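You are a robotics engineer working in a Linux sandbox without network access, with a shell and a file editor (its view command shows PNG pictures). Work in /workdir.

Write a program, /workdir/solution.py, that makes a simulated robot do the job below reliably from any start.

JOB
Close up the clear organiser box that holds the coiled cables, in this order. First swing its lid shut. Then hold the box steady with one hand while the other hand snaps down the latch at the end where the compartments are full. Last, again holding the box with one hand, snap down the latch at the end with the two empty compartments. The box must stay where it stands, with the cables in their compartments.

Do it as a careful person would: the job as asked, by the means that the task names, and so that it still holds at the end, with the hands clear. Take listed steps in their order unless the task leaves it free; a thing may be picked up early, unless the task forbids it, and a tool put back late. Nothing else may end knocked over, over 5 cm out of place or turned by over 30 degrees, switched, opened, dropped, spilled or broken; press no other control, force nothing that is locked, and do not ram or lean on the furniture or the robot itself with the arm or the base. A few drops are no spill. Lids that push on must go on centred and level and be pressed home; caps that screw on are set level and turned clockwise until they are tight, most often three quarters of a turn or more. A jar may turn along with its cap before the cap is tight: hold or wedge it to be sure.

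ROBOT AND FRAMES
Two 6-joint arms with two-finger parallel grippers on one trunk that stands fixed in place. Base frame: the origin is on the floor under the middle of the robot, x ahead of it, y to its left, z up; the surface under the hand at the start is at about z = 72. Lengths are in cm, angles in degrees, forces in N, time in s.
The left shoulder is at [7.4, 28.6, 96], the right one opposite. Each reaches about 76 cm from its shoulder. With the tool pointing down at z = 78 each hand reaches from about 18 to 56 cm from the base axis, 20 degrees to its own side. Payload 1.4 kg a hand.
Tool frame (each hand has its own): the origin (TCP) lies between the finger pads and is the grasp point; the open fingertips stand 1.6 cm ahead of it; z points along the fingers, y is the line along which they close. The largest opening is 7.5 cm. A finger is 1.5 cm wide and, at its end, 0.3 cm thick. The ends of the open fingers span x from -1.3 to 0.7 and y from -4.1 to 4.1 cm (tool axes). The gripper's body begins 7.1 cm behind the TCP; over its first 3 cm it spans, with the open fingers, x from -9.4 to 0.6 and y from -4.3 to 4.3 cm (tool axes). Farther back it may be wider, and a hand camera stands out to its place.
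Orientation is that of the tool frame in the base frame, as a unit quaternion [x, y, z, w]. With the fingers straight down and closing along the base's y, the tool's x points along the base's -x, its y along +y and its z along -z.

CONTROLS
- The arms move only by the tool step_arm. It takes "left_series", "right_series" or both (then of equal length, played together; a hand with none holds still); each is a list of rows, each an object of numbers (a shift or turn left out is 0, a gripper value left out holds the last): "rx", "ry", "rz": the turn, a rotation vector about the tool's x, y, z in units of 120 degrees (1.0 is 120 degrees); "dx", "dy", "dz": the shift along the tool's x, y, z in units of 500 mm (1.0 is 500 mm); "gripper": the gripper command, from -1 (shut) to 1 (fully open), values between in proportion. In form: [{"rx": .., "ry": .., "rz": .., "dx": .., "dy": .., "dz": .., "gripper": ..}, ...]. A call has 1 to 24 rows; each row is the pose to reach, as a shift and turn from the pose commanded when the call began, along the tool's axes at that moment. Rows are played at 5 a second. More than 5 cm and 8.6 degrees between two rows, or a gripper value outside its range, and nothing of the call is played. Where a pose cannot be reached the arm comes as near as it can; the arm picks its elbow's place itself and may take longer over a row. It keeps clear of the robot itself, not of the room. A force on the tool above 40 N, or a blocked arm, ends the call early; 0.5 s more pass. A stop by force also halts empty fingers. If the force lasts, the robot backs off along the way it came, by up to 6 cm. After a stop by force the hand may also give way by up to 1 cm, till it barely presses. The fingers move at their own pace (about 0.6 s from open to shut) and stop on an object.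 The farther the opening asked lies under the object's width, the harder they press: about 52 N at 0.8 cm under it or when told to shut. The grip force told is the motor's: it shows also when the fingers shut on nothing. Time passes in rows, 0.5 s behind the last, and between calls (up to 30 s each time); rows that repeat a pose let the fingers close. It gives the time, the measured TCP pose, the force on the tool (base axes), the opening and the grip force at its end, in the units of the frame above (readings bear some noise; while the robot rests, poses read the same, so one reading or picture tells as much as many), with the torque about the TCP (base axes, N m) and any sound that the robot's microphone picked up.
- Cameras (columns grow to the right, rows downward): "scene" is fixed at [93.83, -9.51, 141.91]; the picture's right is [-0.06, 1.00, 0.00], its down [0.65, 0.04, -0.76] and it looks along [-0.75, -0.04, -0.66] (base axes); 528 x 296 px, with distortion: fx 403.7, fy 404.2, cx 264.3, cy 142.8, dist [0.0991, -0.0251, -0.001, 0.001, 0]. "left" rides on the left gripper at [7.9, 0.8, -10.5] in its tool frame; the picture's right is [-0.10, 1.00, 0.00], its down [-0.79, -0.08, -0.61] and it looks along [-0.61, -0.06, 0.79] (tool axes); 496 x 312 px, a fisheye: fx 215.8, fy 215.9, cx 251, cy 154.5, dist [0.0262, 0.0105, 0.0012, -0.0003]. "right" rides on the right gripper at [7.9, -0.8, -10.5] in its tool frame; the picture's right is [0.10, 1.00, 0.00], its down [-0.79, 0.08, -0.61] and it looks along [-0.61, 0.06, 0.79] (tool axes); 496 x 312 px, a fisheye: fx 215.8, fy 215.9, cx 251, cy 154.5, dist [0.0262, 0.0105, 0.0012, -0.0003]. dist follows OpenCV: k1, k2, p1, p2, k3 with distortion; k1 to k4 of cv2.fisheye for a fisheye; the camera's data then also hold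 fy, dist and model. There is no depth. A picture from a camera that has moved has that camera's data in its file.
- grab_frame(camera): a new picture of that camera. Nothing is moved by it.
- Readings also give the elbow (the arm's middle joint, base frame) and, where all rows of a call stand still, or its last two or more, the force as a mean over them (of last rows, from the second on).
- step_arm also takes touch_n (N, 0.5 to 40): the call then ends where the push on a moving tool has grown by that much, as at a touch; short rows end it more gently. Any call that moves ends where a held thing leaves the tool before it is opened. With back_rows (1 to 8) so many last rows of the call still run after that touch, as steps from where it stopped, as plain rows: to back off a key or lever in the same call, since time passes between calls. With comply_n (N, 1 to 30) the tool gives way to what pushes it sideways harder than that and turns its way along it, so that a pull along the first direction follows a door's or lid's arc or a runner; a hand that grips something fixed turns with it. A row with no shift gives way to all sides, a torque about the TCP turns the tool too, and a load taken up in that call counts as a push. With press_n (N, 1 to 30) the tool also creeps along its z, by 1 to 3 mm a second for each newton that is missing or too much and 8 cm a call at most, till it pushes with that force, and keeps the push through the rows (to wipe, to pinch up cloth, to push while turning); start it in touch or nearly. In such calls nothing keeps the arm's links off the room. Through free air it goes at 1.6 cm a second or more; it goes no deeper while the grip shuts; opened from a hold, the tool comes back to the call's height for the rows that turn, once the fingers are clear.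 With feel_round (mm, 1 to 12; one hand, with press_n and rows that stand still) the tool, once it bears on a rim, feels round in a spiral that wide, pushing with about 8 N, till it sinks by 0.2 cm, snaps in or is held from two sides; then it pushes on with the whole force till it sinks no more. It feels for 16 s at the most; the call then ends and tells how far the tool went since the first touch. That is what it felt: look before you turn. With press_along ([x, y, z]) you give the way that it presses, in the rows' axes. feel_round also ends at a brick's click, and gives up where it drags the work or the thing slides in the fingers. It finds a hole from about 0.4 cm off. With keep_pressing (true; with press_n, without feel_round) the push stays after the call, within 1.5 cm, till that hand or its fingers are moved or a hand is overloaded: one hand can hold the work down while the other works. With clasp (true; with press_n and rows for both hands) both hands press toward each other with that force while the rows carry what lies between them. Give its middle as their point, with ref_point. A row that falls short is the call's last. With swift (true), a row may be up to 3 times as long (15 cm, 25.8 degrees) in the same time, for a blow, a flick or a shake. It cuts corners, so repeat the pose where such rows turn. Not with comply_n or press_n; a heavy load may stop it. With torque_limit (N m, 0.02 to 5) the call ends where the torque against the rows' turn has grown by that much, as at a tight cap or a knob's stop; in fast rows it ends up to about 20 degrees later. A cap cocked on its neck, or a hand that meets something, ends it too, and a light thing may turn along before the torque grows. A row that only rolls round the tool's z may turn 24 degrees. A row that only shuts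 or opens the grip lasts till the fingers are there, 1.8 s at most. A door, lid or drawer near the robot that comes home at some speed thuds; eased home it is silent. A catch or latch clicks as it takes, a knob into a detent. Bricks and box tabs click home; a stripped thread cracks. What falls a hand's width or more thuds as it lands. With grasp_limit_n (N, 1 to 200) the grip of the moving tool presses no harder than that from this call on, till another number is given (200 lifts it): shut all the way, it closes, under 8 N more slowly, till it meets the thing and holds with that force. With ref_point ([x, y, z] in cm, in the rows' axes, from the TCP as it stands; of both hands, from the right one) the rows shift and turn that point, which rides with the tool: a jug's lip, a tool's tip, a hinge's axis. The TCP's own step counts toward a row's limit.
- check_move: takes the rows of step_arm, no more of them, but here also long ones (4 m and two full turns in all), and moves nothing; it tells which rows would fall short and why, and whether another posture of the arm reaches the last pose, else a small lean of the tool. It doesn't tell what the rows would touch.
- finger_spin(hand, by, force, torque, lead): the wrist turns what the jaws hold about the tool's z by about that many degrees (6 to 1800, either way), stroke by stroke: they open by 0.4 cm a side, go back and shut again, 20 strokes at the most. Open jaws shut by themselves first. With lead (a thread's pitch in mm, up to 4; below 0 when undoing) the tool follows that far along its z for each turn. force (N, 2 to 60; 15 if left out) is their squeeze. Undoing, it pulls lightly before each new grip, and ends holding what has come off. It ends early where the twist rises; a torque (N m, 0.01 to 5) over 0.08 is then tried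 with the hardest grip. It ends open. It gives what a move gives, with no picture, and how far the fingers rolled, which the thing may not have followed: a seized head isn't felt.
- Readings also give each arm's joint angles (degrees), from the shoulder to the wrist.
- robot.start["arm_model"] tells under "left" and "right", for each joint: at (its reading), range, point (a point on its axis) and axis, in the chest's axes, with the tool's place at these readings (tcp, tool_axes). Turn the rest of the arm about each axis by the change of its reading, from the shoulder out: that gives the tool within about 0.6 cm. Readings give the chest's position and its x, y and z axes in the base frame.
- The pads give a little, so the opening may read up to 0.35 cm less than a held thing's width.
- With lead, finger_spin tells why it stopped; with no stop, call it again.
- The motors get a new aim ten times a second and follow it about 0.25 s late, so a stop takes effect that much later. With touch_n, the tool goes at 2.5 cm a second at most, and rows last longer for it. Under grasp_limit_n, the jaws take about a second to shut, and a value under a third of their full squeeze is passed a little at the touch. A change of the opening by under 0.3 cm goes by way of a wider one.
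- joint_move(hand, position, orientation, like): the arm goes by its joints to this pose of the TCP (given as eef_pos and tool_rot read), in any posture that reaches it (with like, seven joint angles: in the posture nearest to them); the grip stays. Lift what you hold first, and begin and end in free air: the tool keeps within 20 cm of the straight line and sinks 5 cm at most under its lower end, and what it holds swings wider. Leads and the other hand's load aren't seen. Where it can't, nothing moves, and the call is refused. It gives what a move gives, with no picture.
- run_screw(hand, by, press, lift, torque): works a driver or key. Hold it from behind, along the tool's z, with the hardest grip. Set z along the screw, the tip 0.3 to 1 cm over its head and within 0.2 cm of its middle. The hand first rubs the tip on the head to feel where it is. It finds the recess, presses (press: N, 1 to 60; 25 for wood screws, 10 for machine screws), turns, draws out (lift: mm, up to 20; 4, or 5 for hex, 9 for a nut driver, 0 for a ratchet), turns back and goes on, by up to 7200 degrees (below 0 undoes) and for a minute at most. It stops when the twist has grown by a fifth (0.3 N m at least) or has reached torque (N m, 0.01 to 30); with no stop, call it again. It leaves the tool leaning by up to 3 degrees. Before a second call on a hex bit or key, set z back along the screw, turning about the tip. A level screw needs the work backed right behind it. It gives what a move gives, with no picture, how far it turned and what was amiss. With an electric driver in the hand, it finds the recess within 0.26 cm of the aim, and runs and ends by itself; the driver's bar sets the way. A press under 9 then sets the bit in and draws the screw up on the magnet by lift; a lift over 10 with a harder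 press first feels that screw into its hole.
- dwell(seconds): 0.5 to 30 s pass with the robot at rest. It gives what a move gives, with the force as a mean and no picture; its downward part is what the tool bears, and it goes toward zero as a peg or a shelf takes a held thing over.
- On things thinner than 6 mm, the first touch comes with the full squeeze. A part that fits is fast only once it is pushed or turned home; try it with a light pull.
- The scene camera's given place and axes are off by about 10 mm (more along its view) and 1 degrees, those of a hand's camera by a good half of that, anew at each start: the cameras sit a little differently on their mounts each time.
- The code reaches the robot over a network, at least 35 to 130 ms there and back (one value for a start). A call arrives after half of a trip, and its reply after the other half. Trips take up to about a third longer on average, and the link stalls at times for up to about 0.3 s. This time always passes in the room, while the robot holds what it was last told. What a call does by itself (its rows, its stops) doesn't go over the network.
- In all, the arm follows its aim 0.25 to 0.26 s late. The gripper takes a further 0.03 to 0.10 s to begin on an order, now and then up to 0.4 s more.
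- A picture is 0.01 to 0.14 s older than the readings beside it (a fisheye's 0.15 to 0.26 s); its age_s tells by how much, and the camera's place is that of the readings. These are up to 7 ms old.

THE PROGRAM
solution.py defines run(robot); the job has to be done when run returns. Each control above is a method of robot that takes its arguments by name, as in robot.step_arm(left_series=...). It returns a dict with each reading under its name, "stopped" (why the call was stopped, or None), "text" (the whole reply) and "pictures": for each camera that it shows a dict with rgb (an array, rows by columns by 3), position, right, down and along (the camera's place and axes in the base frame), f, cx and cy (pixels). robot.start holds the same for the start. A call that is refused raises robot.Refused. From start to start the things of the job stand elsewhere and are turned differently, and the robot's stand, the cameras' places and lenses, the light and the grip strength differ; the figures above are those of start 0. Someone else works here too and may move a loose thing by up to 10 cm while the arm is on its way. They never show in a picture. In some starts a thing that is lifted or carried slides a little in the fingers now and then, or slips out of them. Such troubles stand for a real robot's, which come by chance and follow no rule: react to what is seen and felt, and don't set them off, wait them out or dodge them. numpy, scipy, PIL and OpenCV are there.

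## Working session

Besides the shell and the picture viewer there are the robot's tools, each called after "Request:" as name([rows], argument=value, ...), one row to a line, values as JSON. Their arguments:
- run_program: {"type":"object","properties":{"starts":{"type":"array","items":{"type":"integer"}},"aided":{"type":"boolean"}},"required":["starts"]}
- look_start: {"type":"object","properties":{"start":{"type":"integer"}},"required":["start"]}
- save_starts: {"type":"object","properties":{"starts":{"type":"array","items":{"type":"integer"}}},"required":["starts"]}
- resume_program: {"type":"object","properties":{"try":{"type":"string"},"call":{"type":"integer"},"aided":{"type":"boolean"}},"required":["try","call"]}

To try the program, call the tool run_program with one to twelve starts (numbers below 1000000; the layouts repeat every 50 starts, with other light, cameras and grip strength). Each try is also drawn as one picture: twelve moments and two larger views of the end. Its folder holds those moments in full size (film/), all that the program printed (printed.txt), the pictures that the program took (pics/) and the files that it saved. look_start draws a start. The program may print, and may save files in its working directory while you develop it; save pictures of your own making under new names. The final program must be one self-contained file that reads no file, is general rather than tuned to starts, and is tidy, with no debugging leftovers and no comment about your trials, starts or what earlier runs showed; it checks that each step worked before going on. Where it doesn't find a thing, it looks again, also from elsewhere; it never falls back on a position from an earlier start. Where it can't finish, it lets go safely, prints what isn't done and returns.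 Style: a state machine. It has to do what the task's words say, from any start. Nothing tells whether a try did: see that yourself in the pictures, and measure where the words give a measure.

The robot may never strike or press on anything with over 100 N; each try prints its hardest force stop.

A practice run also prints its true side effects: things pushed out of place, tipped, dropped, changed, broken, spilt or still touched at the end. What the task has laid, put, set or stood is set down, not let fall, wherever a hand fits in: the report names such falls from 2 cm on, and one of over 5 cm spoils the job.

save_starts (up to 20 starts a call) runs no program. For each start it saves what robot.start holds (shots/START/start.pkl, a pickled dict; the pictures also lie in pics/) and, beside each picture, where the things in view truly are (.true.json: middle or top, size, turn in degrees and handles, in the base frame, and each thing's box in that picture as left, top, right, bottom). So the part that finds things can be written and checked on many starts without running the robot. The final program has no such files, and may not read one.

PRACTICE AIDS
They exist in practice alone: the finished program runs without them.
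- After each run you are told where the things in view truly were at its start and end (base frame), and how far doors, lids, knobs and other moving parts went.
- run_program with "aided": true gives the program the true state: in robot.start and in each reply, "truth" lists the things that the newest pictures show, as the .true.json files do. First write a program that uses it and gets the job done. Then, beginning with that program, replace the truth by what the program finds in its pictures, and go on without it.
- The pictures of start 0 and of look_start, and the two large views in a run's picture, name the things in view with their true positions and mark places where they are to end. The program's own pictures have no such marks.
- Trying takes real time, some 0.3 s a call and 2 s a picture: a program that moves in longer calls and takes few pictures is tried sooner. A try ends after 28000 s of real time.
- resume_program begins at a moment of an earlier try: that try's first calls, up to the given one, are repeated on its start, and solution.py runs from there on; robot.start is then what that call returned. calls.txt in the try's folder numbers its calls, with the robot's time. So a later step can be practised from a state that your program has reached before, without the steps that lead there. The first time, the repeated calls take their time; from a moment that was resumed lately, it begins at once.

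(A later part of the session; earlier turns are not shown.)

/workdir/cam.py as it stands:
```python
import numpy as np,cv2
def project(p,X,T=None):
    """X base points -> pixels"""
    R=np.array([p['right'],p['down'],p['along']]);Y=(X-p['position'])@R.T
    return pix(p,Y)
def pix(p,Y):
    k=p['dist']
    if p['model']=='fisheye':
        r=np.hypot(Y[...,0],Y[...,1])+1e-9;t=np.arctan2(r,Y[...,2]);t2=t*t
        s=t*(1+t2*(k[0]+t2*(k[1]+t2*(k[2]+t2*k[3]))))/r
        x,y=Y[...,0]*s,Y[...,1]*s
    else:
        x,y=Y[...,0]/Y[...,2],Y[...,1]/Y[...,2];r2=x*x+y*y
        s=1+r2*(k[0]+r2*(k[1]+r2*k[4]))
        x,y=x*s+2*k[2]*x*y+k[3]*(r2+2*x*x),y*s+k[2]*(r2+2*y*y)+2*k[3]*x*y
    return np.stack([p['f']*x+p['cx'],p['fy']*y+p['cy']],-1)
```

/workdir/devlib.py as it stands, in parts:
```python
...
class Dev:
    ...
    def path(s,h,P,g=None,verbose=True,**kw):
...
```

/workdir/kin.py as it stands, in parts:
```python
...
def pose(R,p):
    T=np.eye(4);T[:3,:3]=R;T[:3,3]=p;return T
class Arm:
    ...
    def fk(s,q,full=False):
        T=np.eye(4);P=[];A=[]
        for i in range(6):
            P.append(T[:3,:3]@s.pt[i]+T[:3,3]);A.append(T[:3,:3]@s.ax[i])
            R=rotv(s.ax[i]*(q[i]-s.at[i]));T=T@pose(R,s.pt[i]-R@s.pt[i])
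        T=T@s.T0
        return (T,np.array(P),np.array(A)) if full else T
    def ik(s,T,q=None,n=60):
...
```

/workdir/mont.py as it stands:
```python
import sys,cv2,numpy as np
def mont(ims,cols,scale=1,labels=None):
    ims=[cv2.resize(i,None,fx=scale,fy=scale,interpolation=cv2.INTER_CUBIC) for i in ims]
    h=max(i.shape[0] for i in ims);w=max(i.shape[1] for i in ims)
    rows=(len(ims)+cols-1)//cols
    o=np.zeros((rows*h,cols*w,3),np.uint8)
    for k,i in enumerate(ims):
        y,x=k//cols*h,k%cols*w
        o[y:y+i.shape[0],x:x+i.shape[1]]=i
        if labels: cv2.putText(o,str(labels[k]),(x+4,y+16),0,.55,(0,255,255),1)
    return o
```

```bash
cd /workdir; cat > fr.py <<'E'
import pickle,sys,numpy as np,cv2
from kin import *
def load(run,s):
    st=pickle.load(open(f'shots/{s}/start.pkl','rb'));L=pickle.load(open(f'runs/{run}_start{s}/log.pkl','rb'))
    a=Arm(st,'left');out=[]
    for l in L:
        if l['h']!='left':continue
        r=l['rep'];q=np.radians(np.array(r['left_joint angles'])[[0,1,3,4,5,6]])
        M=pose(Rot.from_quat(r['left_tool_rot']).as_matrix(),r['left_eef_pos'])
        qm,_=a.ik(M,q);qc,_=a.ik(l['cmd'],q)
        out.append((r['t'],np.degrees(qc),np.degrees(qm),M[:3,3]-l['cmd'][:3,3],r['left_wrist_force']))
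    return out
if __name__=='__main__':
    np.set_printoptions(precision=2,suppress=True,linewidth=200)
    o=load('010',int(sys.argv[1]))
    for a,b in list(zip(o,o[1:]))[:60]: print(round(b[0]-a[0],1),'dq',b[1]-a[1],'dm',b[2]-a[2],'e',b[2]-b[1],b[3])
E
python3 fr.py 1; python3 - <<'E'
import sys;sys.path.insert(0,'/workdir')
import os;os.chdir('/workdir')
from fr import *
im=np.full((800,1800,3),255,np.uint8)
for r,s in enumerate((1,12)):
    o=load('010',s)
    for j in range(6):
        for k,(a,b) in enumerate(zip(o,o[1:])):
            x=(b[1]-a[2])[j];y=(b[1]-b[2])[j]
            if abs(x)<3.5: cv2.circle(im,(int(j*300+150+x*42),int(r*400+200-y*150)),2,(255,0,0) if k<44 else (0,0,255),-1)
        cv2.line(im,(j*300,r*400+200),(j*300+300,r*400+200),0);cv2.line(im,(j*300+150,r*400),(j*300+150,r*400+400),0)
        for y in(-1,-.5,.5,1):cv2.line(im,(j*300+140,int(r*400+200-y*150)),(j*300+160,int(r*400+200-y*150)),0)
cv2.imwrite('v/a.png',im)
E
```

```text
1.0 dq [-1.73 -1.15  0.66  0.44 -1.   -1.42] dm [-1.38 -1.34  1.02 -0.15 -0.45 -1.66] e [ 0.49  0.4  -0.17  0.1   0.42  0.52] [-0.03 -0.21 -0.14]
1.3 dq [ 0.07  0.19 -0.31  0.12  0.04  0.06] dm [-0.22 -0.06  0.03  0.02 -0.12 -0.18] e [0.2  0.15 0.16 0.01 0.25 0.28] [-0.09 -0.04 -0.19]
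1.0 dq [ 1.57 -1.14  1.01  0.18  0.9   1.29] dm [ 1.17 -1.12  0.5   0.12  0.27  0.67] e [-0.2   0.18 -0.34 -0.05 -0.38 -0.34] [ 0.18 -0.03  0.12]
1.3 dq [ 0.8   0.62  0.06 -0.65  0.46  0.65] dm [ 0.71  0.09  0.03 -0.17  0.22  0.47] e [-0.29 -0.36 -0.37  0.43 -0.61 -0.52] [0.02 0.02 0.34]
1.4 dq [-0.2   0.17 -0.41  0.23 -0.12 -0.17] dm [ 0.02  0.01  0.01 -0.02  0.01  0.02] e [-0.07 -0.52  0.05  0.18 -0.48 -0.34] [-0.1  -0.05  0.21]
0.8 dq [-0.01  1.24 -1.29  0.04 -0.01 -0.  ] dm [-0.03  1.35 -0.7   0.01 -0.04  0.05] e [-0.09 -0.41  0.64  0.15 -0.52 -0.29] [-0.32  0.03 -0.22]
0.9 dq [ 0.3   0.32  0.42 -0.72  0.17  0.25] dm [ 0.2   0.21  0.05 -0.37  0.11  0.26] e [-0.2  -0.52  0.27  0.5  -0.58 -0.28] [-0.28  0.07  0.  ]
1.4 dq [ 0.37  0.34 -0.23 -0.09  0.21  0.3 ] dm [ 0.4   0.32  0.03 -0.34  0.23  0.33] e [-0.16 -0.54  0.54  0.25 -0.56 -0.25] [-0.31  0.06 -0.1 ]
0.7 dq [-1.38  1.17 -2.35  1.12 -0.79 -1.14] dm [-1.01  1.03 -2.11  0.4  -0.11 -0.71] e [ 0.22 -0.68  0.78 -0.47  0.11  0.18] [-0.21 -0.05  0.01]
1.0 dq [-0.37 -0.71 -0.21  0.9  -0.21 -0.31] dm [-0.47 -0.03 -0.24  0.7  -0.11 -0.35] e [ 0.12 -0.01  0.74 -0.67  0.22  0.14] [-0.07  0.   -0.33]
2.8 dq [0. 0. 0. 0. 0. 0.] dm [-0.01  0.02 -0.06  0.04 -0.   -0.01] e [ 0.12  0.    0.68 -0.63  0.21  0.13] [-0.06  0.   -0.31]
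0.9 dq [-1.96  1.03 -1.65  0.57 -1.12 -1.6 ] dm [-1.97  0.17 -1.46  0.6  -1.11 -1.61] e [ 0.1  -0.85  0.87 -0.6   0.23  0.12] [-0.18  0.05  0.09]
1.2 dq [-3.48 -2.88 -3.63  6.51 -1.99 -2.85] dm [-3.59 -1.83 -3.69  6.55 -2.12 -2.87] e [-0.02  0.2   0.81 -0.55  0.09  0.11] [-0.07  0.05 -0.53]
0.8 dq [ 1.07  0.26  1.77 -2.04  0.61  0.87] dm [ 0.68 -0.07  0.67 -1.16  0.17  0.29] e [-0.41 -0.14 -0.29  0.32 -0.34 -0.48] [0.03 0.17 0.2 ]
1.4 dq [ 4.08  3.28 -2.98 -0.26  2.33  3.35] dm [ 4.07  2.61 -1.48 -0.61  2.01  3.34] e [-0.42 -0.81  1.2  -0.03 -0.67 -0.48] [-0.43  0.25 -0.3 ]
1.0 dq [ 2.65  2.99  0.71 -3.58  1.52  2.18] dm [ 2.75  3.3   0.01 -3.49  1.58  2.18] e [-0.32 -0.51  0.5   0.07 -0.61 -0.48] [-0.2   0.14 -0.04]
0.9 dq [-1.74 -3.33  4.48 -1.22 -0.99 -1.43] dm [-1.47 -2.19  3.52 -0.84 -0.48 -1.  ] e [-0.06  0.64 -0.45  0.45 -0.09 -0.05] [ 0.06 -0.01 -0.19]
1.0 dq [-4.31 -3.12 -1.34  4.37 -2.46 -3.53] dm [-4.04 -3.27 -0.39  3.56 -2.25 -3.25] e [ 0.2   0.49  0.49 -0.36  0.12  0.23] [-0.05 -0.09 -0.54]
0.9 dq [ 0.97 -0.4   1.37 -0.96  0.55  0.79] dm [ 0.6  -0.75  0.62 -0.35  0.21  0.29] e [-0.17  0.14 -0.25  0.24 -0.22 -0.28] [0.04 0.04 0.03]
1.0 dq [-0.31 -0.52  2.32 -1.8  -0.17 -0.25] dm [-0.19 -0.33  2.48 -1.66 -0.01 -0.04] e [-0.05  0.34 -0.09  0.39 -0.06 -0.07] [-0.08  0.04 -0.22]
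1.3 dq [ 0.35  1.32 -3.26  1.93  0.2   0.29] dm [ 0.23  0.36 -2.45  1.03  0.11  0.17] e [-0.17 -0.62  0.72 -0.51 -0.15 -0.19] [-0.11  0.1   0.01]
2.8 dq [0. 0. 0. 0. 0. 0.] dm [-0.08  0.05 -0.11  0.12 -0.17 -0.12] e [-0.25 -0.57  0.61 -0.39 -0.32 -0.3 ] [-0.1   0.1   0.02]
1.0 dq [ 0.98 -0.28  2.01 -1.71  0.56  0.8 ] dm [ 1.08  0.03  1.1  -1.02  0.39  0.86] e [-0.15 -0.27 -0.29  0.29 -0.49 -0.25] [-0.   -0.04  0.27]
1.3 dq [-0.45  0.56 -1.58  1.   -0.26 -0.36] dm [-0.19  0.42 -0.6   0.24  0.03 -0.2 ] e [ 0.11 -0.41  0.69 -0.47 -0.21 -0.08] [-0.14 -0.09 -0.11]
1.6 dq [-0.09  5.45 -9.54  4.08 -0.05 -0.08] dm [-0.18  5.27 -9.37  3.77 -0.19 -0.02] e [ 0.02 -0.59  0.85 -0.77 -0.34 -0.03] [-0.1  -0.09 -0.03]
1.3 dq [ 0.52 -1.36  2.86 -1.48  0.29  0.43] dm [ 0.32 -0.23  1.97 -0.72  0.13  0.08] e [-0.17  0.54 -0.03 -0.01 -0.51 -0.38] [ 0.08 -0.04 -0.33]
1.4 dq [ 1.27 -0.95  3.32 -2.34  0.73  1.04] dm [ 1.22 -0.93  3.22 -2.13  0.62  1.03] e [-0.22  0.56 -0.14  0.2  -0.61 -0.39] [ 0.04 -0.03 -0.32]
1.4 dq [-0.25  2.88  1.9  -4.79 -0.14 -0.21] dm [ 0.01  1.37  2.08 -4.78  0.19  0.07] e [ 0.04 -0.95  0.04  0.2  -0.28 -0.11] [-0.15 -0.06  0.52]
0.9 dq [ 1.48 -2.55  1.66  0.94  0.85  1.22] dm [ 1.44 -1.3   1.52  0.49  0.69  1.21] e [-0.01  0.3  -0.09 -0.24 -0.43 -0.12] [ 0.12 -0.16 -0.1 ]
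1.0 dq [ 0.04 -0.57  0.72 -0.15  0.02  0.03] dm [-0.04 -0.58  0.75 -0.05 -0.01 -0.12] e [-0.08  0.28 -0.06 -0.13 -0.47 -0.28] [ 0.08 -0.1  -0.12]
1.3 dq [-0.19 -0.57  0.88 -0.32 -0.11 -0.15] dm [-0.01 -0.56  0.77  0.03  0.08  0.04] e [ 0.09  0.28 -0.17  0.22 -0.28 -0.09] [-0.02 -0.14 -0.12]
1.4 dq [-0.62 -0.28 -0.42  0.68 -0.35 -0.51] dm [-0.44 -0.25 -0.02  0.   -0.14 -0.14] e [ 0.27  0.32  0.23 -0.46 -0.07  0.28] [ 0.02 -0.23 -0.26]
2.8 dq [0. 0. 0. 0. 0. 0.] dm [ 0.   -0.   -0.02  0.02  0.   -0.  ] e [ 0.27  0.32  0.21 -0.44 -0.07  0.28] [ 0.02 -0.23 -0.25]
1.3 dq [-0.88  2.83  2.49 -5.35 -0.51 -0.72] dm [-0.79  1.94  1.94 -4.53 -0.15 -0.64] e [ 0.37 -0.58 -0.35  0.38  0.29  0.37] [-0.06 -0.16  0.51]
1.4 dq [ 0.58 -1.05  0.16  0.91  0.33  0.47] dm [ 0.32 -0.16  0.3   0.01  0.04  0.04] e [ 0.11  0.32 -0.2  -0.51 -0.   -0.06] [ 0.26 -0.16  0.04]
0.9 dq [ 4.13 -2.84  1.04  1.99  2.36  3.39] dm [ 3.77 -2.76  0.81  2.12  1.8   3.1 ] e [-0.26  0.4  -0.43 -0.38 -0.56 -0.35] [ 0.34 -0.12  0.09]
1.0 dq [-0.93  0.5  -1.46  0.91 -0.53 -0.77] dm [-0.49  0.05 -0.21  0.83 -0.06 -0.3 ] e [ 0.19 -0.05  0.81 -0.46 -0.09  0.12] [-0.21 -0.07 -0.41]
0.9 dq [ 1.59  2.13 -3.77  1.74  0.91  1.31] dm [ 1.26  1.48 -3.78  1.5   0.59  0.92] e [-0.14 -0.69  0.8  -0.7  -0.4  -0.26] [-0.09  0.02  0.03]
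0.8 dq [-2.2  -0.04 -0.99  0.9  -1.26 -1.81] dm [-1.9   0.08 -1.06  0.92 -0.69 -1.44] e [ 0.16 -0.56  0.74 -0.69  0.16  0.1 ] [-0.1  -0.03  0.02]
1.4 dq [ 1.86 -0.18  0.76 -0.47  1.06  1.53] dm [ 1.55  0.05 -0.13  0.12  0.48  1.15] e [-0.16 -0.34 -0.15 -0.1  -0.42 -0.28] [ 0.09 -0.04  0.31]
0.9 dq [-0.71 -0.45  0.75 -0.34 -0.41 -0.58] dm [-0.34 -0.06  0.5   0.03 -0.04 -0.16] e [ 0.21  0.05 -0.41  0.27 -0.05  0.14] [ 0.02 -0.18  0.17]
1.4 dq [ 0.05 -1.42  6.7  -5.28  0.03  0.04] dm [ 0.04 -0.94  6.81 -5.23  0.08  0.09] e [ 0.21  0.53 -0.3   0.32 -0.    0.19] [-0.02 -0.14 -0.19]
0.7 dq [ 0.1   0.21  0.67 -0.87  0.06  0.09] dm [-0.08  0.02  0.63 -0.76 -0.2  -0.1 ] e [ 0.02  0.34 -0.34  0.42 -0.26  0.01] [-0.02 -0.08 -0.09]
2.8 dq [0. 0. 0. 0. 0. 0.] dm [-0.01 -0.02  0.05 -0.02 -0.01 -0.01] e [ 0.01  0.31 -0.29  0.4  -0.27 -0.  ] [-0.03 -0.07 -0.1 ]
2.0 dq [  1.8   29.77 -32.96  -6.98  -1.25 -13.12] dm [  1.54  28.41 -31.62  -7.18  -0.66 -12.62] e [-0.26 -1.05  1.04  0.2   0.32  0.49] [-0.39  0.52  0.14]
1.3 dq [ 0.24  0.01  0.14 -0.12  0.17  0.17] dm [ 0.23  0.26 -0.24 -0.11 -0.06 -0.01] e [-0.26 -0.8   0.67  0.22  0.09  0.32] [-0.26  0.4   0.17]
1.4 dq [-0.1   0.22  1.69 -1.91 -0.07 -0.07] dm [ 0.01  0.11  0.68 -1.48  0.01 -0.02] e [-0.16 -0.91 -0.34  0.65  0.17  0.36] [-0.06  0.23  0.88]
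1.3 dq [-1.1   0.48 -1.19  0.66 -0.77 -0.78] dm [-0.62  0.68  0.03  0.   -0.61 -0.53] e [ 0.32 -0.71  0.87 -0.01  0.34  0.62] [-0.44 -0.05  0.02]
1.4 dq [-0.09 -0.06 -0.14  0.2  -0.07 -0.06] dm [-0.17  0.06 -0.49  0.12  0.03 -0.1 ] e [ 0.24 -0.6   0.52 -0.09  0.43  0.58] [-0.25 -0.01  0.19]
1.6 dq [ 2.76  5.99 -8.51  2.63  1.94  1.95] dm [ 2.35  5.77 -8.53  2.46  1.13  1.34] e [-0.17 -0.81  0.5  -0.25 -0.38 -0.03] [-0.08  0.11  0.46]
1.3 dq [-0.34 -1.62  2.14 -0.53 -0.24 -0.24] dm [-0.23 -0.01  0.94 -0.05 -0.11 -0.15] e [-0.07  0.79 -0.7   0.23 -0.25  0.05] [ 0.19 -0.1  -0.33]
1.4 dq [ 0.12  0.95 -6.54  5.58  0.08  0.08] dm [ 0.06 -0.06 -5.79  5.09  0.05  0.1 ] e [-0.13 -0.22  0.05 -0.27 -0.28  0.06] [0.07 0.01 0.22]
1.1 dq [ 3.37  0.87  3.76 -4.4   2.37  2.4 ] dm [ 3.39  0.54  2.94 -3.25  2.24  2.29] e [-0.1  -0.55 -0.77  0.89 -0.41 -0.05] [-0.01 -0.01  0.8 ]
1.0 dq [-0.89 -1.48  1.58 -0.16 -0.61 -0.63] dm [-0.48 -0.02  1.78 -0.03 -0.13 -0.15] e [ 0.3   0.91 -0.57  1.02  0.07  0.44] [-0.22 -0.2  -0.74]
1.1 dq [-0.23 -1.63  1.48  0.13 -0.17 -0.17] dm [-0.26 -1.66  1.26 -0.06  0.02 -0.03] e [ 0.27  0.88 -0.79  0.83  0.26  0.57] [-0.07 -0.2  -0.48]
2.8 dq [0. 0. 0. 0. 0. 0.] dm [-0.08 -0.06  0.23 -0.17 -0.05 -0.06] e [ 0.19  0.82 -0.56  0.65  0.2   0.51] [-0.07 -0.13 -0.54]
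0.8 dq [ 0.58 -0.6  -0.1   0.74  0.4   0.42] dm [ 0.31 -0.27 -0.3   0.35  0.18  0.05] e [-0.08  1.14 -0.76  0.26 -0.01  0.14] [ 0.23 -0.05 -0.6 ]
0.7 dq [-0.83 -0.76  1.63 -0.93 -0.58 -0.59] dm [-0.54 -1.03  1.59 -0.33 -0.38 -0.29] e [ 0.21  0.88 -0.81  0.86  0.19  0.45] [-0.04 -0.16 -0.47]
1.4 dq [-1.26  0.81 -4.24  3.34 -0.89 -0.9 ] dm [-1.21  0.01 -3.17  2.36 -0.59 -0.67] e [ 0.26  0.07  0.26 -0.11  0.49  0.68] [-0.14 -0.08 -0.23]
1.0 dq [-0.44 -0.55  1.4  -0.86 -0.31 -0.31] dm [-0.43 -0.09  0.39 -0.2  -0.3  -0.39] e [ 0.27  0.53 -0.74  0.55  0.5   0.61] [ 0.01 -0.16 -0.11]
```

View /workdir/v/a.png

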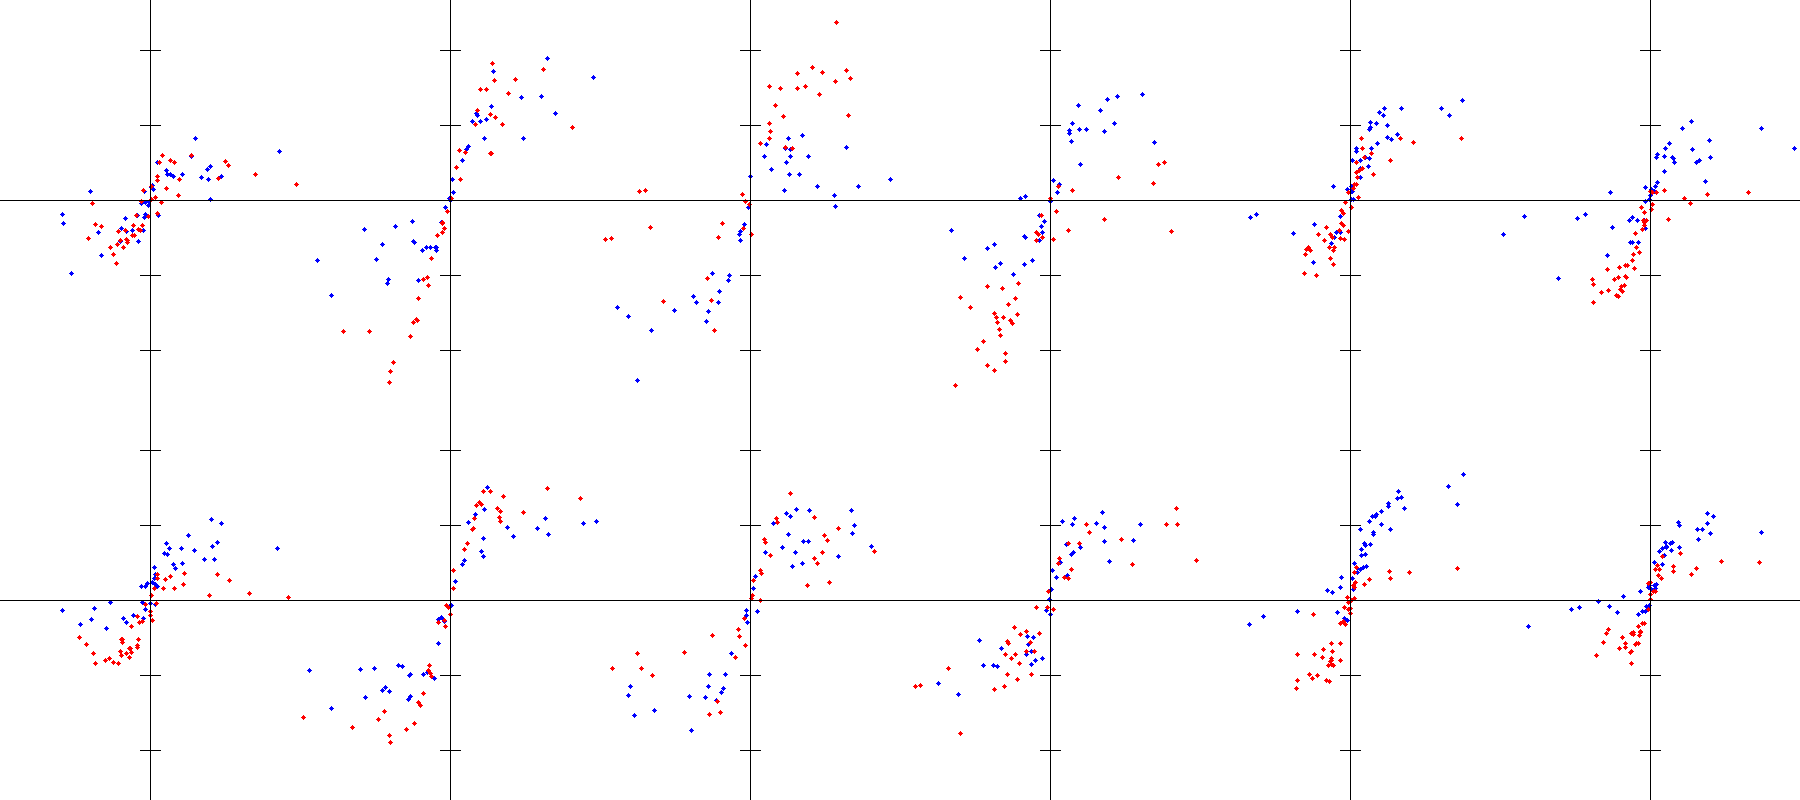

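```bash
cd /workdir; python3 - <<'E'
import pickle,glob,cv2,numpy as np
from mont import *
from kin import *
from cam import *
ims=[]
for s,c in((5,'left'),(5,'right'),(7,'right'),(8,'left')):
    d=pickle.load(open(f'shots/{s}/start.pkl','rb'));p=d['pictures'][c]
    T=pose(Rot.from_quat(d[c+'_tool_rot']).as_matrix(),d[c+'_eef_pos'])
    C=pose(np.array([p['right'],p['down'],p['along']]).T,p['position'])
    print(np.round(np.linalg.inv(T)@C,3),p['f'],p['fy'],p['cx'],p['cy'],p['dist'],d[c+'_gripper_width'])
    im=(255*(p['rgb'][90:300,80:420,::-1]/255.)**.6).astype(np.uint8)
    ims.append(im)
cv2.imwrite('v/a.png',mont(ims,2,2.8))
d=pickle.load(open(f'shots/0/start.pkl','rb'))
for h in('left','right'):
    a=Arm(d,h);T,P,A=a.fk(a.at,True)
    print(np.round((P-T[:3,3])@T[:3,:3],1),np.round(A@T[:3,:3],2),np.degrees(a.rng).round(),P.round(1))
print(d['arm_model']['left'])
E
```

```text
[[-9.8000e-02 -7.8700e-01 -6.0900e-01  8.0070e+00]
 [ 9.9500e-01 -7.6000e-02 -6.2000e-02  7.7300e-01]
 [ 2.0000e-03 -6.1200e-01  7.9100e-01 -1.0464e+01]
 [ 0.0000e+00  0.0000e+00  0.0000e+00  1.0000e+00]] 215.8 215.9 251.0 154.5 [ 0.0262  0.0105  0.0012 -0.0003] 7.49
[[ 9.8000e-02 -7.8600e-01 -6.1000e-01  7.8140e+00]
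 [ 9.9500e-01  7.9000e-02  5.9000e-02 -7.9200e-01]
 [ 2.0000e-03 -6.1300e-01  7.9000e-01 -1.0454e+01]
 [ 0.0000e+00  0.0000e+00  0.0000e+00  1.0000e+00]] 215.8 215.9 251.0 154.5 [ 0.0262  0.0105  0.0012 -0.0003] 7.49
[[ 9.900e-02 -7.880e-01 -6.080e-01  7.901e+00]
 [ 9.950e-01  7.700e-02  6.200e-02 -6.890e-01]
 [-2.000e-03 -6.110e-01  7.920e-01 -1.048e+01]
 [ 0.000e+00  0.000e+00  0.000e+00  1.000e+00]] 215.8 215.9 251.0 154.5 [ 0.0262  0.0105  0.0012 -0.0003] 7.5
[[ -0.098  -0.787  -0.609   8.051]
 [  0.995  -0.077  -0.06    0.836]
 [  0.     -0.612   0.79  -10.471]
 [  0.      0.      0.      1.   ]] 215.8 215.9 251.0 154.5 [ 0.0262  0.0105  0.0012 -0.0003] 7.52
[[ 20.9  25.5   9.8]
 [ 19.4  24.    5.7]
 [ 13.1  17.5 -19. ]
 [ -4.4  -0.  -24. ]
 [ -7.2  -2.8 -16.6]
 [ -4.4  -0.  -13.1]] [[-0.    0.01  1.  ]
 [-0.71  0.71 -0.01]
 [-0.71  0.71 -0.01]
 [-0.71  0.71 -0.01]
 [-0.71 -0.71  0.  ]
 [-0.    0.   -1.  ]] [[-148.  173.]
 [ -88.  118.]
 [   2.  175.]
 [ -88.   88.]
 [   2.  178.]
 [-118.  118.]] [[  6.   30.   91.9]
 [  7.4  28.6  96. ]
 [ 13.7  22.2 120.8]
 [ 31.1   4.7 126. ]
 [ 34.    1.9 118.6]
 [ 31.2   4.7 115.1]]
[[ 27.7  -3.6   9.9]
 [ 25.7  -3.3   5.8]
 [ 20.4  -2.6 -20. ]
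 [ -4.4   0.  -24. ]
 [ -8.3   0.4 -16.6]
 [ -4.4  -0.  -13.1]] [[-0.    0.01 -1.  ]
 [ 0.11  0.99  0.01]
 [ 0.11  0.99  0.01]
 [ 0.11  0.99  0.01]
 [ 0.99 -0.11  0.  ]
 [-0.   -0.    1.  ]] [[-148.  173.]
 [ -88.  118.]
 [   2.  175.]
 [ -88.   88.]
 [   2.  178.]
 [-118.  118.]] [[  6.  -30.   91.9]
 [  8.  -29.8  96. ]
 [ 13.2 -29.2 121.9]
 [ 37.9 -26.6 126. ]
 [ 41.9 -26.2 118.6]
 [ 38.  -26.6 115. ]]
{'at': [45.11, 19.83, 0.0, 72.14, 87.63, 89.57, 44.95], 'range': [[-148.0, 173.0], [-88.0, 118.0], [0.0, 0.0], [2.0, 175.0], [-88.0, 88.0], [2.0, 178.0], [-118.0, 118.0]], 'point': [[6.0, 30.0, -4.09], [7.41, 28.58, 0.0], [7.41, 28.58, 0.0], [13.73, 22.24, 24.83], [31.16, 4.75, 29.99], [33.98, 1.91, 22.62], [31.19, 4.67, 19.06]], 'axis': [[0.0, 0.0, -1.0], [0.7084, 0.7058, 0.0], [0.0, 0.0, 0.0], [0.7084, 0.7058, 0.0], [0.7084, 0.7058, 0.0], [0.7058, -0.7084, 0.007], [0.0004, 0.0103, 0.9999]], 'slides': [False, False, False, False, False, False, False], 'tcp': [26.79, 4.55, 5.96], 'tool_axes': [[-1.0, 0.0029, 0.0003], [0.0029, 0.9999, -0.0103], [-0.0004, -0.0103, -0.9999]]}
```

View /workdir/v/a.png

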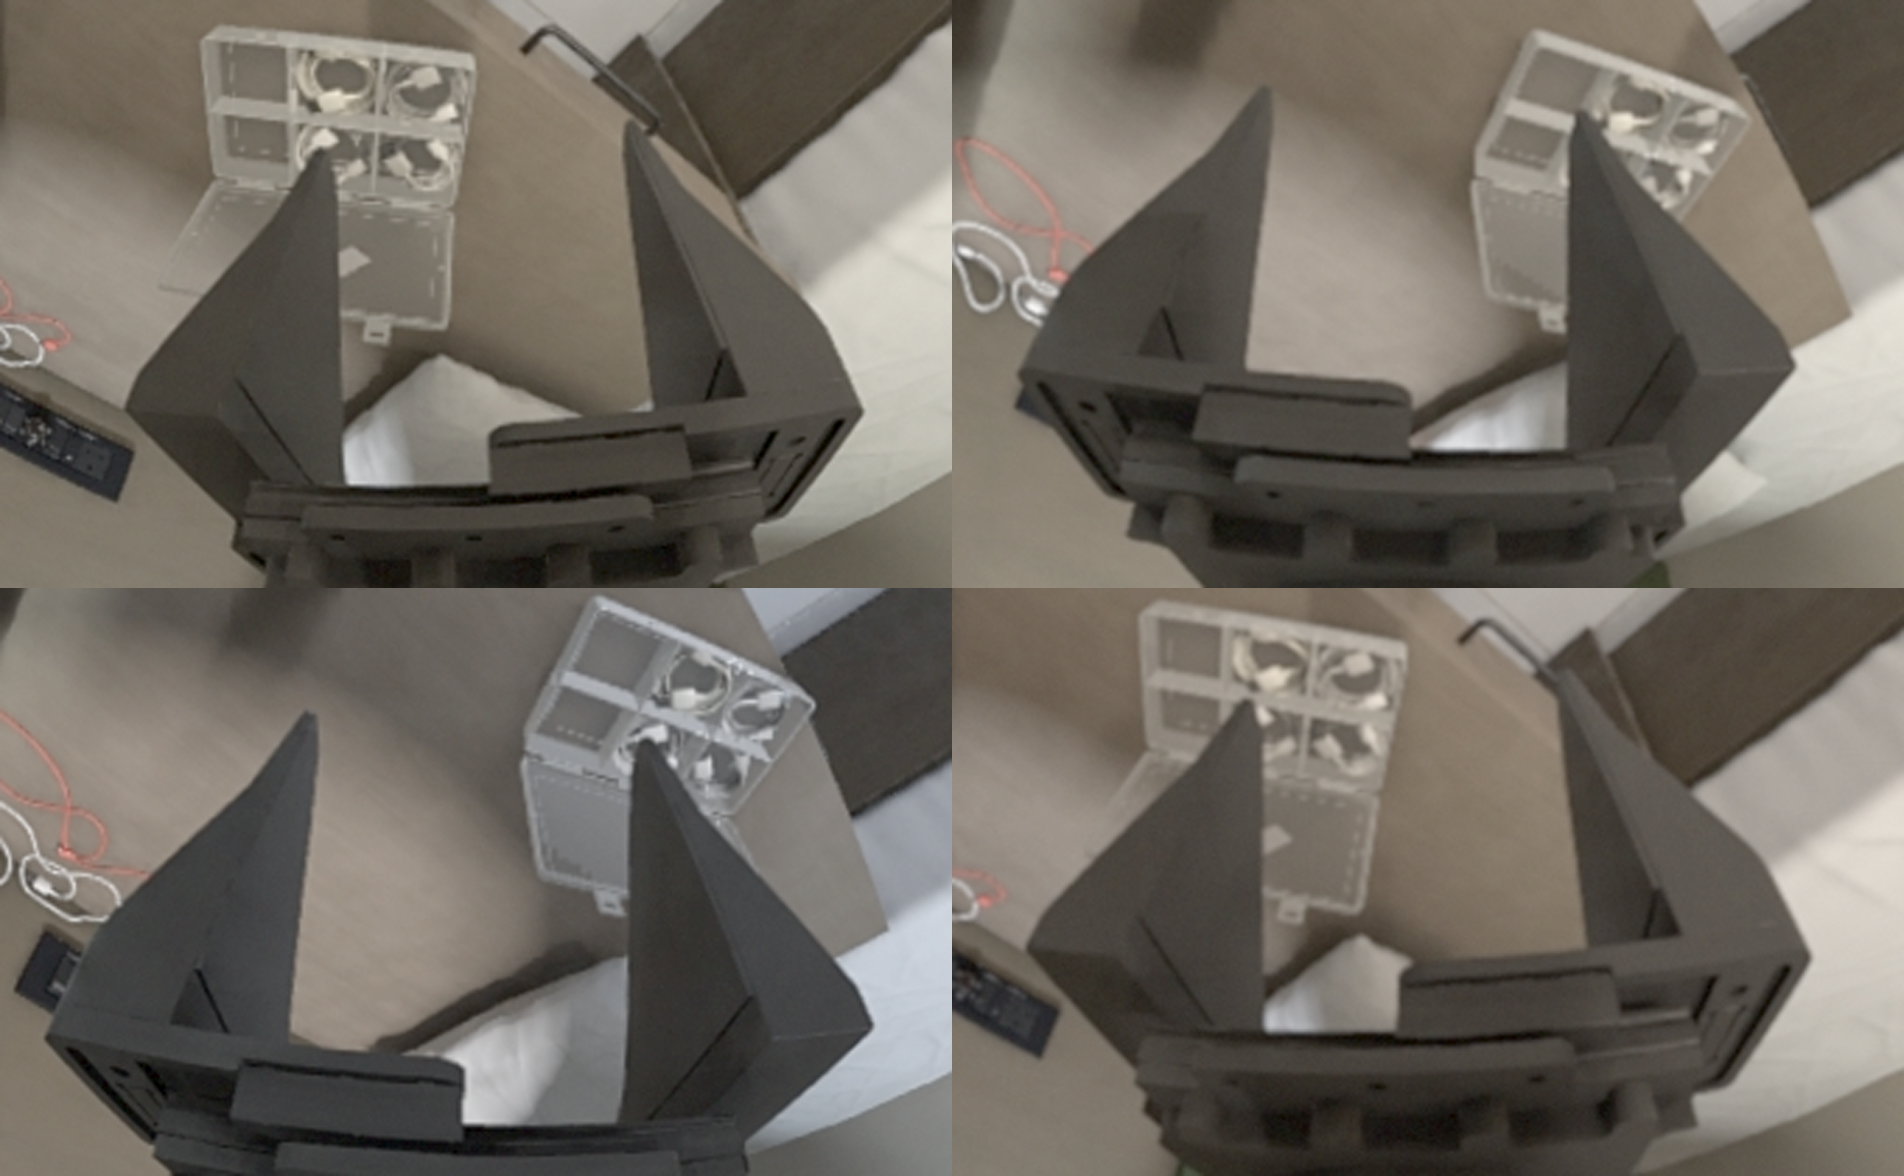

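```bash
cd /workdir; python3 - <<'E'
import pickle,sys,numpy as np
from kin import *
np.set_printoptions(precision=2,suppress=True,linewidth=200)
for run,s,hs in(('010',1,['left']),('010',12,['left']),('009',4,['left','right']),('008',4,['left','right']),('007',4,['left','right'])):
  st=pickle.load(open(f'shots/{s}/start.pkl','rb'))
  try:L=pickle.load(open(f'runs/{run}_start{s}/log.pkl','rb'))
  except Exception as e: print(e);continue
  for h in hs:
    a=Arm(st,h);E=[];Tq=[]
    for l in L:
        if l['h']!=h or l['stopped'] or 'out of reach' in l['rep']['text']:continue
        r=l['rep'];q=np.radians(np.array(r[h+'_joint angles'])[[0,1,3,4,5,6]])
        M=pose(Rot.from_quat(r[h+'_tool_rot']).as_matrix(),r[h+'_eef_pos'])
        qm,_=a.ik(M,q);qc,_=a.ik(l['cmd'],q)
        T,P,A=a.fk(qm,True)
        tau=np.cross(A,T[:3,3]-P)/100@np.array(r[h+'_wrist_force'])+A@np.array(r[h+'_moment'])
        E.append(qm-qc);Tq.append(tau)
    E=np.array(E);Tq=np.array(Tq)
    if run=='010':E=E[46:];Tq=Tq[46:]
    print(run,s,h,len(E),[ (round(np.polyfit(E[:,j],Tq[:,j],1)[0],1),round(np.corrcoef(E[:,j],Tq[:,j])[0,1],2)) for j in range(6)] and [f'{np.polyfit(E[:,j],Tq[:,j],1)[0]:.1f}({np.corrcoef(E[:,j],Tq[:,j])[0,1]:.2f})' for j in range(6)])
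E
```

```text
010 1 left 44 ['75.1(0.61)', '-5.1(-0.10)', '121.7(0.87)', '-60.8(-0.52)', '-18.0(-0.51)', '-1.0(-0.03)']
010 12 left 44 ['96.2(0.65)', '5.5(0.10)', '134.7(0.81)', '-34.0(-0.27)', '-23.0(-0.55)', '1.1(0.03)']
009 4 left 11 ['28.7(0.34)', '22.2(0.51)', '-2.1(-0.06)', '0.4(0.03)', '-15.4(-0.42)', '2.8(0.39)']
009 4 right 8 ['-43.5(-0.97)', '53.2(0.84)', '51.7(0.52)', '14.3(0.62)', '-3.1(-0.95)', '-4.4(-0.51)']
008 4 left 13 ['27.8(0.38)', '83.7(0.95)', '80.2(0.95)', '-20.3(-0.22)', '6.6(0.46)', '7.6(0.47)']
008 4 right 18 ['75.1(0.89)', '60.1(0.89)', '74.8(0.78)', '17.4(0.47)', '10.1(0.89)', '14.7(0.90)']
007 4 left 8 ['1.4(0.69)', '-0.1(-0.14)', '-0.1(-0.09)', '-0.4(-0.14)', '0.9(0.82)', '0.6(0.81)']
007 4 right 18 ['-5.2(-0.54)', '-0.7(-0.12)', '1.3(0.31)', '-1.7(-0.34)', '0.9(0.58)', '-0.4(-0.42)']
```

```bash
cd /workdir; python3 - <<'E'
import pickle,sys,numpy as np
from kin import *
np.set_printoptions(precision=2,suppress=True,linewidth=200)
for run,s,hs in(('009',4,['right']),('008',4,['right'])):
  st=pickle.load(open(f'shots/{s}/start.pkl','rb'))
  L=pickle.load(open(f'runs/{run}_start{s}/log.pkl','rb'))
  for h in hs:
    a=Arm(st,h)
    for l in L:
        if l['h']!=h:continue
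        r=l['rep'];q=np.radians(np.array(r[h+'_joint angles'])[[0,1,3,4,5,6]])
        M=pose(Rot.from_quat(r[h+'_tool_rot']).as_matrix(),r[h+'_eef_pos'])
        qm,_=a.ik(M,q);qc,_=a.ik(l['cmd'],q)
        T,P,A=a.fk(qm,True);tip=(T@[0,0,1.6,1])[:3]
        tau=np.cross(A,tip-P)/100@np.array(r[h+'_wrist_force'])
        print(run,'F',r[h+'_wrist_force'],'M',r[h+'_moment'],'defl',np.degrees(qm-qc),'tau',tau,l['stopped'])
E
```

```text
009 F [0.9, 0.2, -1.3] M [0.07, 0.0, 0.01] defl [-0.14  0.65 -0.28  0.06 -0.25  0.12] tau [-0.02  0.35  0.1  -0.24  0.02  0.01] None
009 F [-7.6, -5.2, -0.4] M [-0.06, 0.08, -0.04] defl [ 0.09 -0.76  0.73  0.59  0.41  0.48] tau [ 0.22  1.5   2.42  2.26 -0.06  0.01] None
009 F [0.5, 0.7, 2.1] M [-0.03, 0.04, -0.05] defl [ 0.04 -1.46  0.97 -0.03  0.47  0.33] tau [ 0.16 -1.4  -0.97 -0.41 -0.05  0.01] None
009 F [-2.9, -1.8, 7.7] M [-0.05, 0.08, -0.02] defl [ 0.09 -3.16 -0.8  -0.64  0.37  0.06] tau [ 0.17 -3.86 -1.64  0.07 -0.04  0.01] None
009 F [0.8, 1.1, 13.9] M [-0.11, 0.01, -0.03] defl [ 0.01 -5.65 -2.11 -1.67  0.21  0.07] tau [ 0.25 -8.46 -5.15 -1.66 -0.07  0.02] None
009 F [-1.6, -0.4, 19.4] M [-0.05, 0.03, -0.04] defl [-0.08 -7.71 -3.16 -2.61 -0.12 -0.04] tau [  0.38 -11.12  -6.19  -1.51  -0.12   0.03] None
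009 F [-2.0, -3.5, 6.8] M [0.08, -0.13, -0.05] defl [ 1.38  0.34 -0.85  0.93 -3.89  0.72] tau [-0.89 -3.27 -1.24  0.24  0.18 -0.04] None
009 F [-3.7, -4.7, 1.8] M [0.0, -0.08, -0.01] defl [ 1.22  5.   -3.35  7.4  -4.55  0.56] tau [-0.75  0.16  1.07  1.36  0.2  -0.05] None
008 F [3.7, 1.5, 1.2] M [0.05, 0.03, -0.04] defl [ 0.01  0.46 -0.27 -0.05 -0.01  0.36] tau [ 0.1  -0.22 -1.26 -1.03 -0.08  0.07] None
008 F [-2.0, -2.6, 2.0] M [-0.02, 0.13, 0.04] defl [ 0.09 -0.45 -0.33  0.48  0.01  0.33] tau [-0.3  -0.48  0.54  0.5   0.28  0.03] None
008 F [-0.4, -0.5, 2.3] M [-0.02, 0.08, 0.07] defl [ 0.04 -0.56 -0.44  0.66  0.04  0.09] tau [-0.05 -0.93 -0.41 -0.11  0.17 -0.04] None
008 F [0.4, -0.9, 1.3] M [-0.03, 0.05, 0.03] defl [ 0.03 -0.41 -0.65  0.83  0.04  0.1 ] tau [-0.46 -0.51 -0.19 -0.04  0.25 -0.04] None
008 F [-0.3, -0.6, 2.6] M [-0.01, 0.08, -0.05] defl [ 0.   -0.53 -0.53  0.48  0.05  0.11] tau [-0.12 -1.06 -0.46 -0.14  0.22 -0.05] None
008 F [-0.6, 0.5, 2.3] M [0.01, 0.05, -0.01] defl [ 0.08 -0.63 -0.4   0.61  0.22  0.24] tau [ 0.38 -1.06 -0.64 -0.25  0.01 -0.03] None
008 F [-1.4, -1.5, 2.4] M [-0.01, -0.04, -0.04] defl [ 0.27 -0.62 -0.17  0.48  0.42  0.3 ] tau [-0.09 -0.67  0.16  0.19  0.22 -0.  ] None
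008 F [-3.1, -1.9, 2.3] M [0.01, 0.04, -0.01] defl [ 0.42 -0.64  0.12  0.25  0.61  0.39] tau [ 0.31 -0.32  0.76  0.51  0.09  0.06] None
008 F [-3.3, -1.8, 3.0] M [0.04, 0.0, -0.04] defl [ 0.4  -0.59  0.09  0.35  0.46  0.35] tau [ 0.4  -0.63  0.58  0.44  0.1   0.05] None
008 F [-1.8, -1.1, 1.6] M [0.1, 0.02, 0.07] defl [ 0.34  0.09  0.15 -0.03 -1.06  0.25] tau [ 0.17 -0.31  0.36  0.26  0.08  0.03] None
008 F [-3.3, 0.3, 0.0] M [0.09, 0.08, 0.07] defl [ 0.88  0.29  0.22  0.44 -2.55  0.57] tau [ 1.17  0.41  0.76  0.41 -0.38  0.12] None
008 F [-3.9, -0.4, -1.2] M [0.12, 0.03, 0.05] defl [ 1.35  0.41  0.46  0.7  -4.03  0.97] tau [ 1.1   1.16  1.47  0.75 -0.42  0.17] None
008 F [-4.0, 1.0, -0.8] M [0.11, 0.05, 0.06] defl [ 1.1   0.53  0.69  0.93 -3.32  0.91] tau [ 1.61  0.76  0.97  0.49 -0.58  0.16] None
008 F [-4.7, 0.0, -0.9] M [0.1, 0.11, 0.05] defl [ 0.99  0.65  0.66  1.67 -3.23  0.71] tau [ 1.41  1.07  1.49  0.76 -0.48  0.19] None
008 F [-3.7, 0.3, -1.2] M [0.08, 0.12, 0.06] defl [ 0.94  0.89  0.81  2.14 -2.87  1.03] tau [ 1.18  1.02  1.23  0.6  -0.44  0.16] None
008 F [0.7, 0.6, -1.9] M [0.03, 0.1, 0.03] defl [ 0.1   1.09  0.08  1.18 -0.75  0.55] tau [ 0.06  0.72  0.19  0.02 -0.22  0.03] None
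008 F [2.5, 3.0, -2.2] M [-0.1, 0.02, -0.02] defl [-0.19  0.12 -0.22 -0.18  0.26 -0.18] tau [ 0.24  0.14 -1.01 -0.63 -0.29 -0.04] None
008 F [1.3, -1.1, -1.7] M [0.0, -0.05, 0.04] defl [-0.08  1.03  0.56 -0.77  0.22 -0.15] tau [-0.8   0.77  0.52  0.19  0.17 -0.01] None
```

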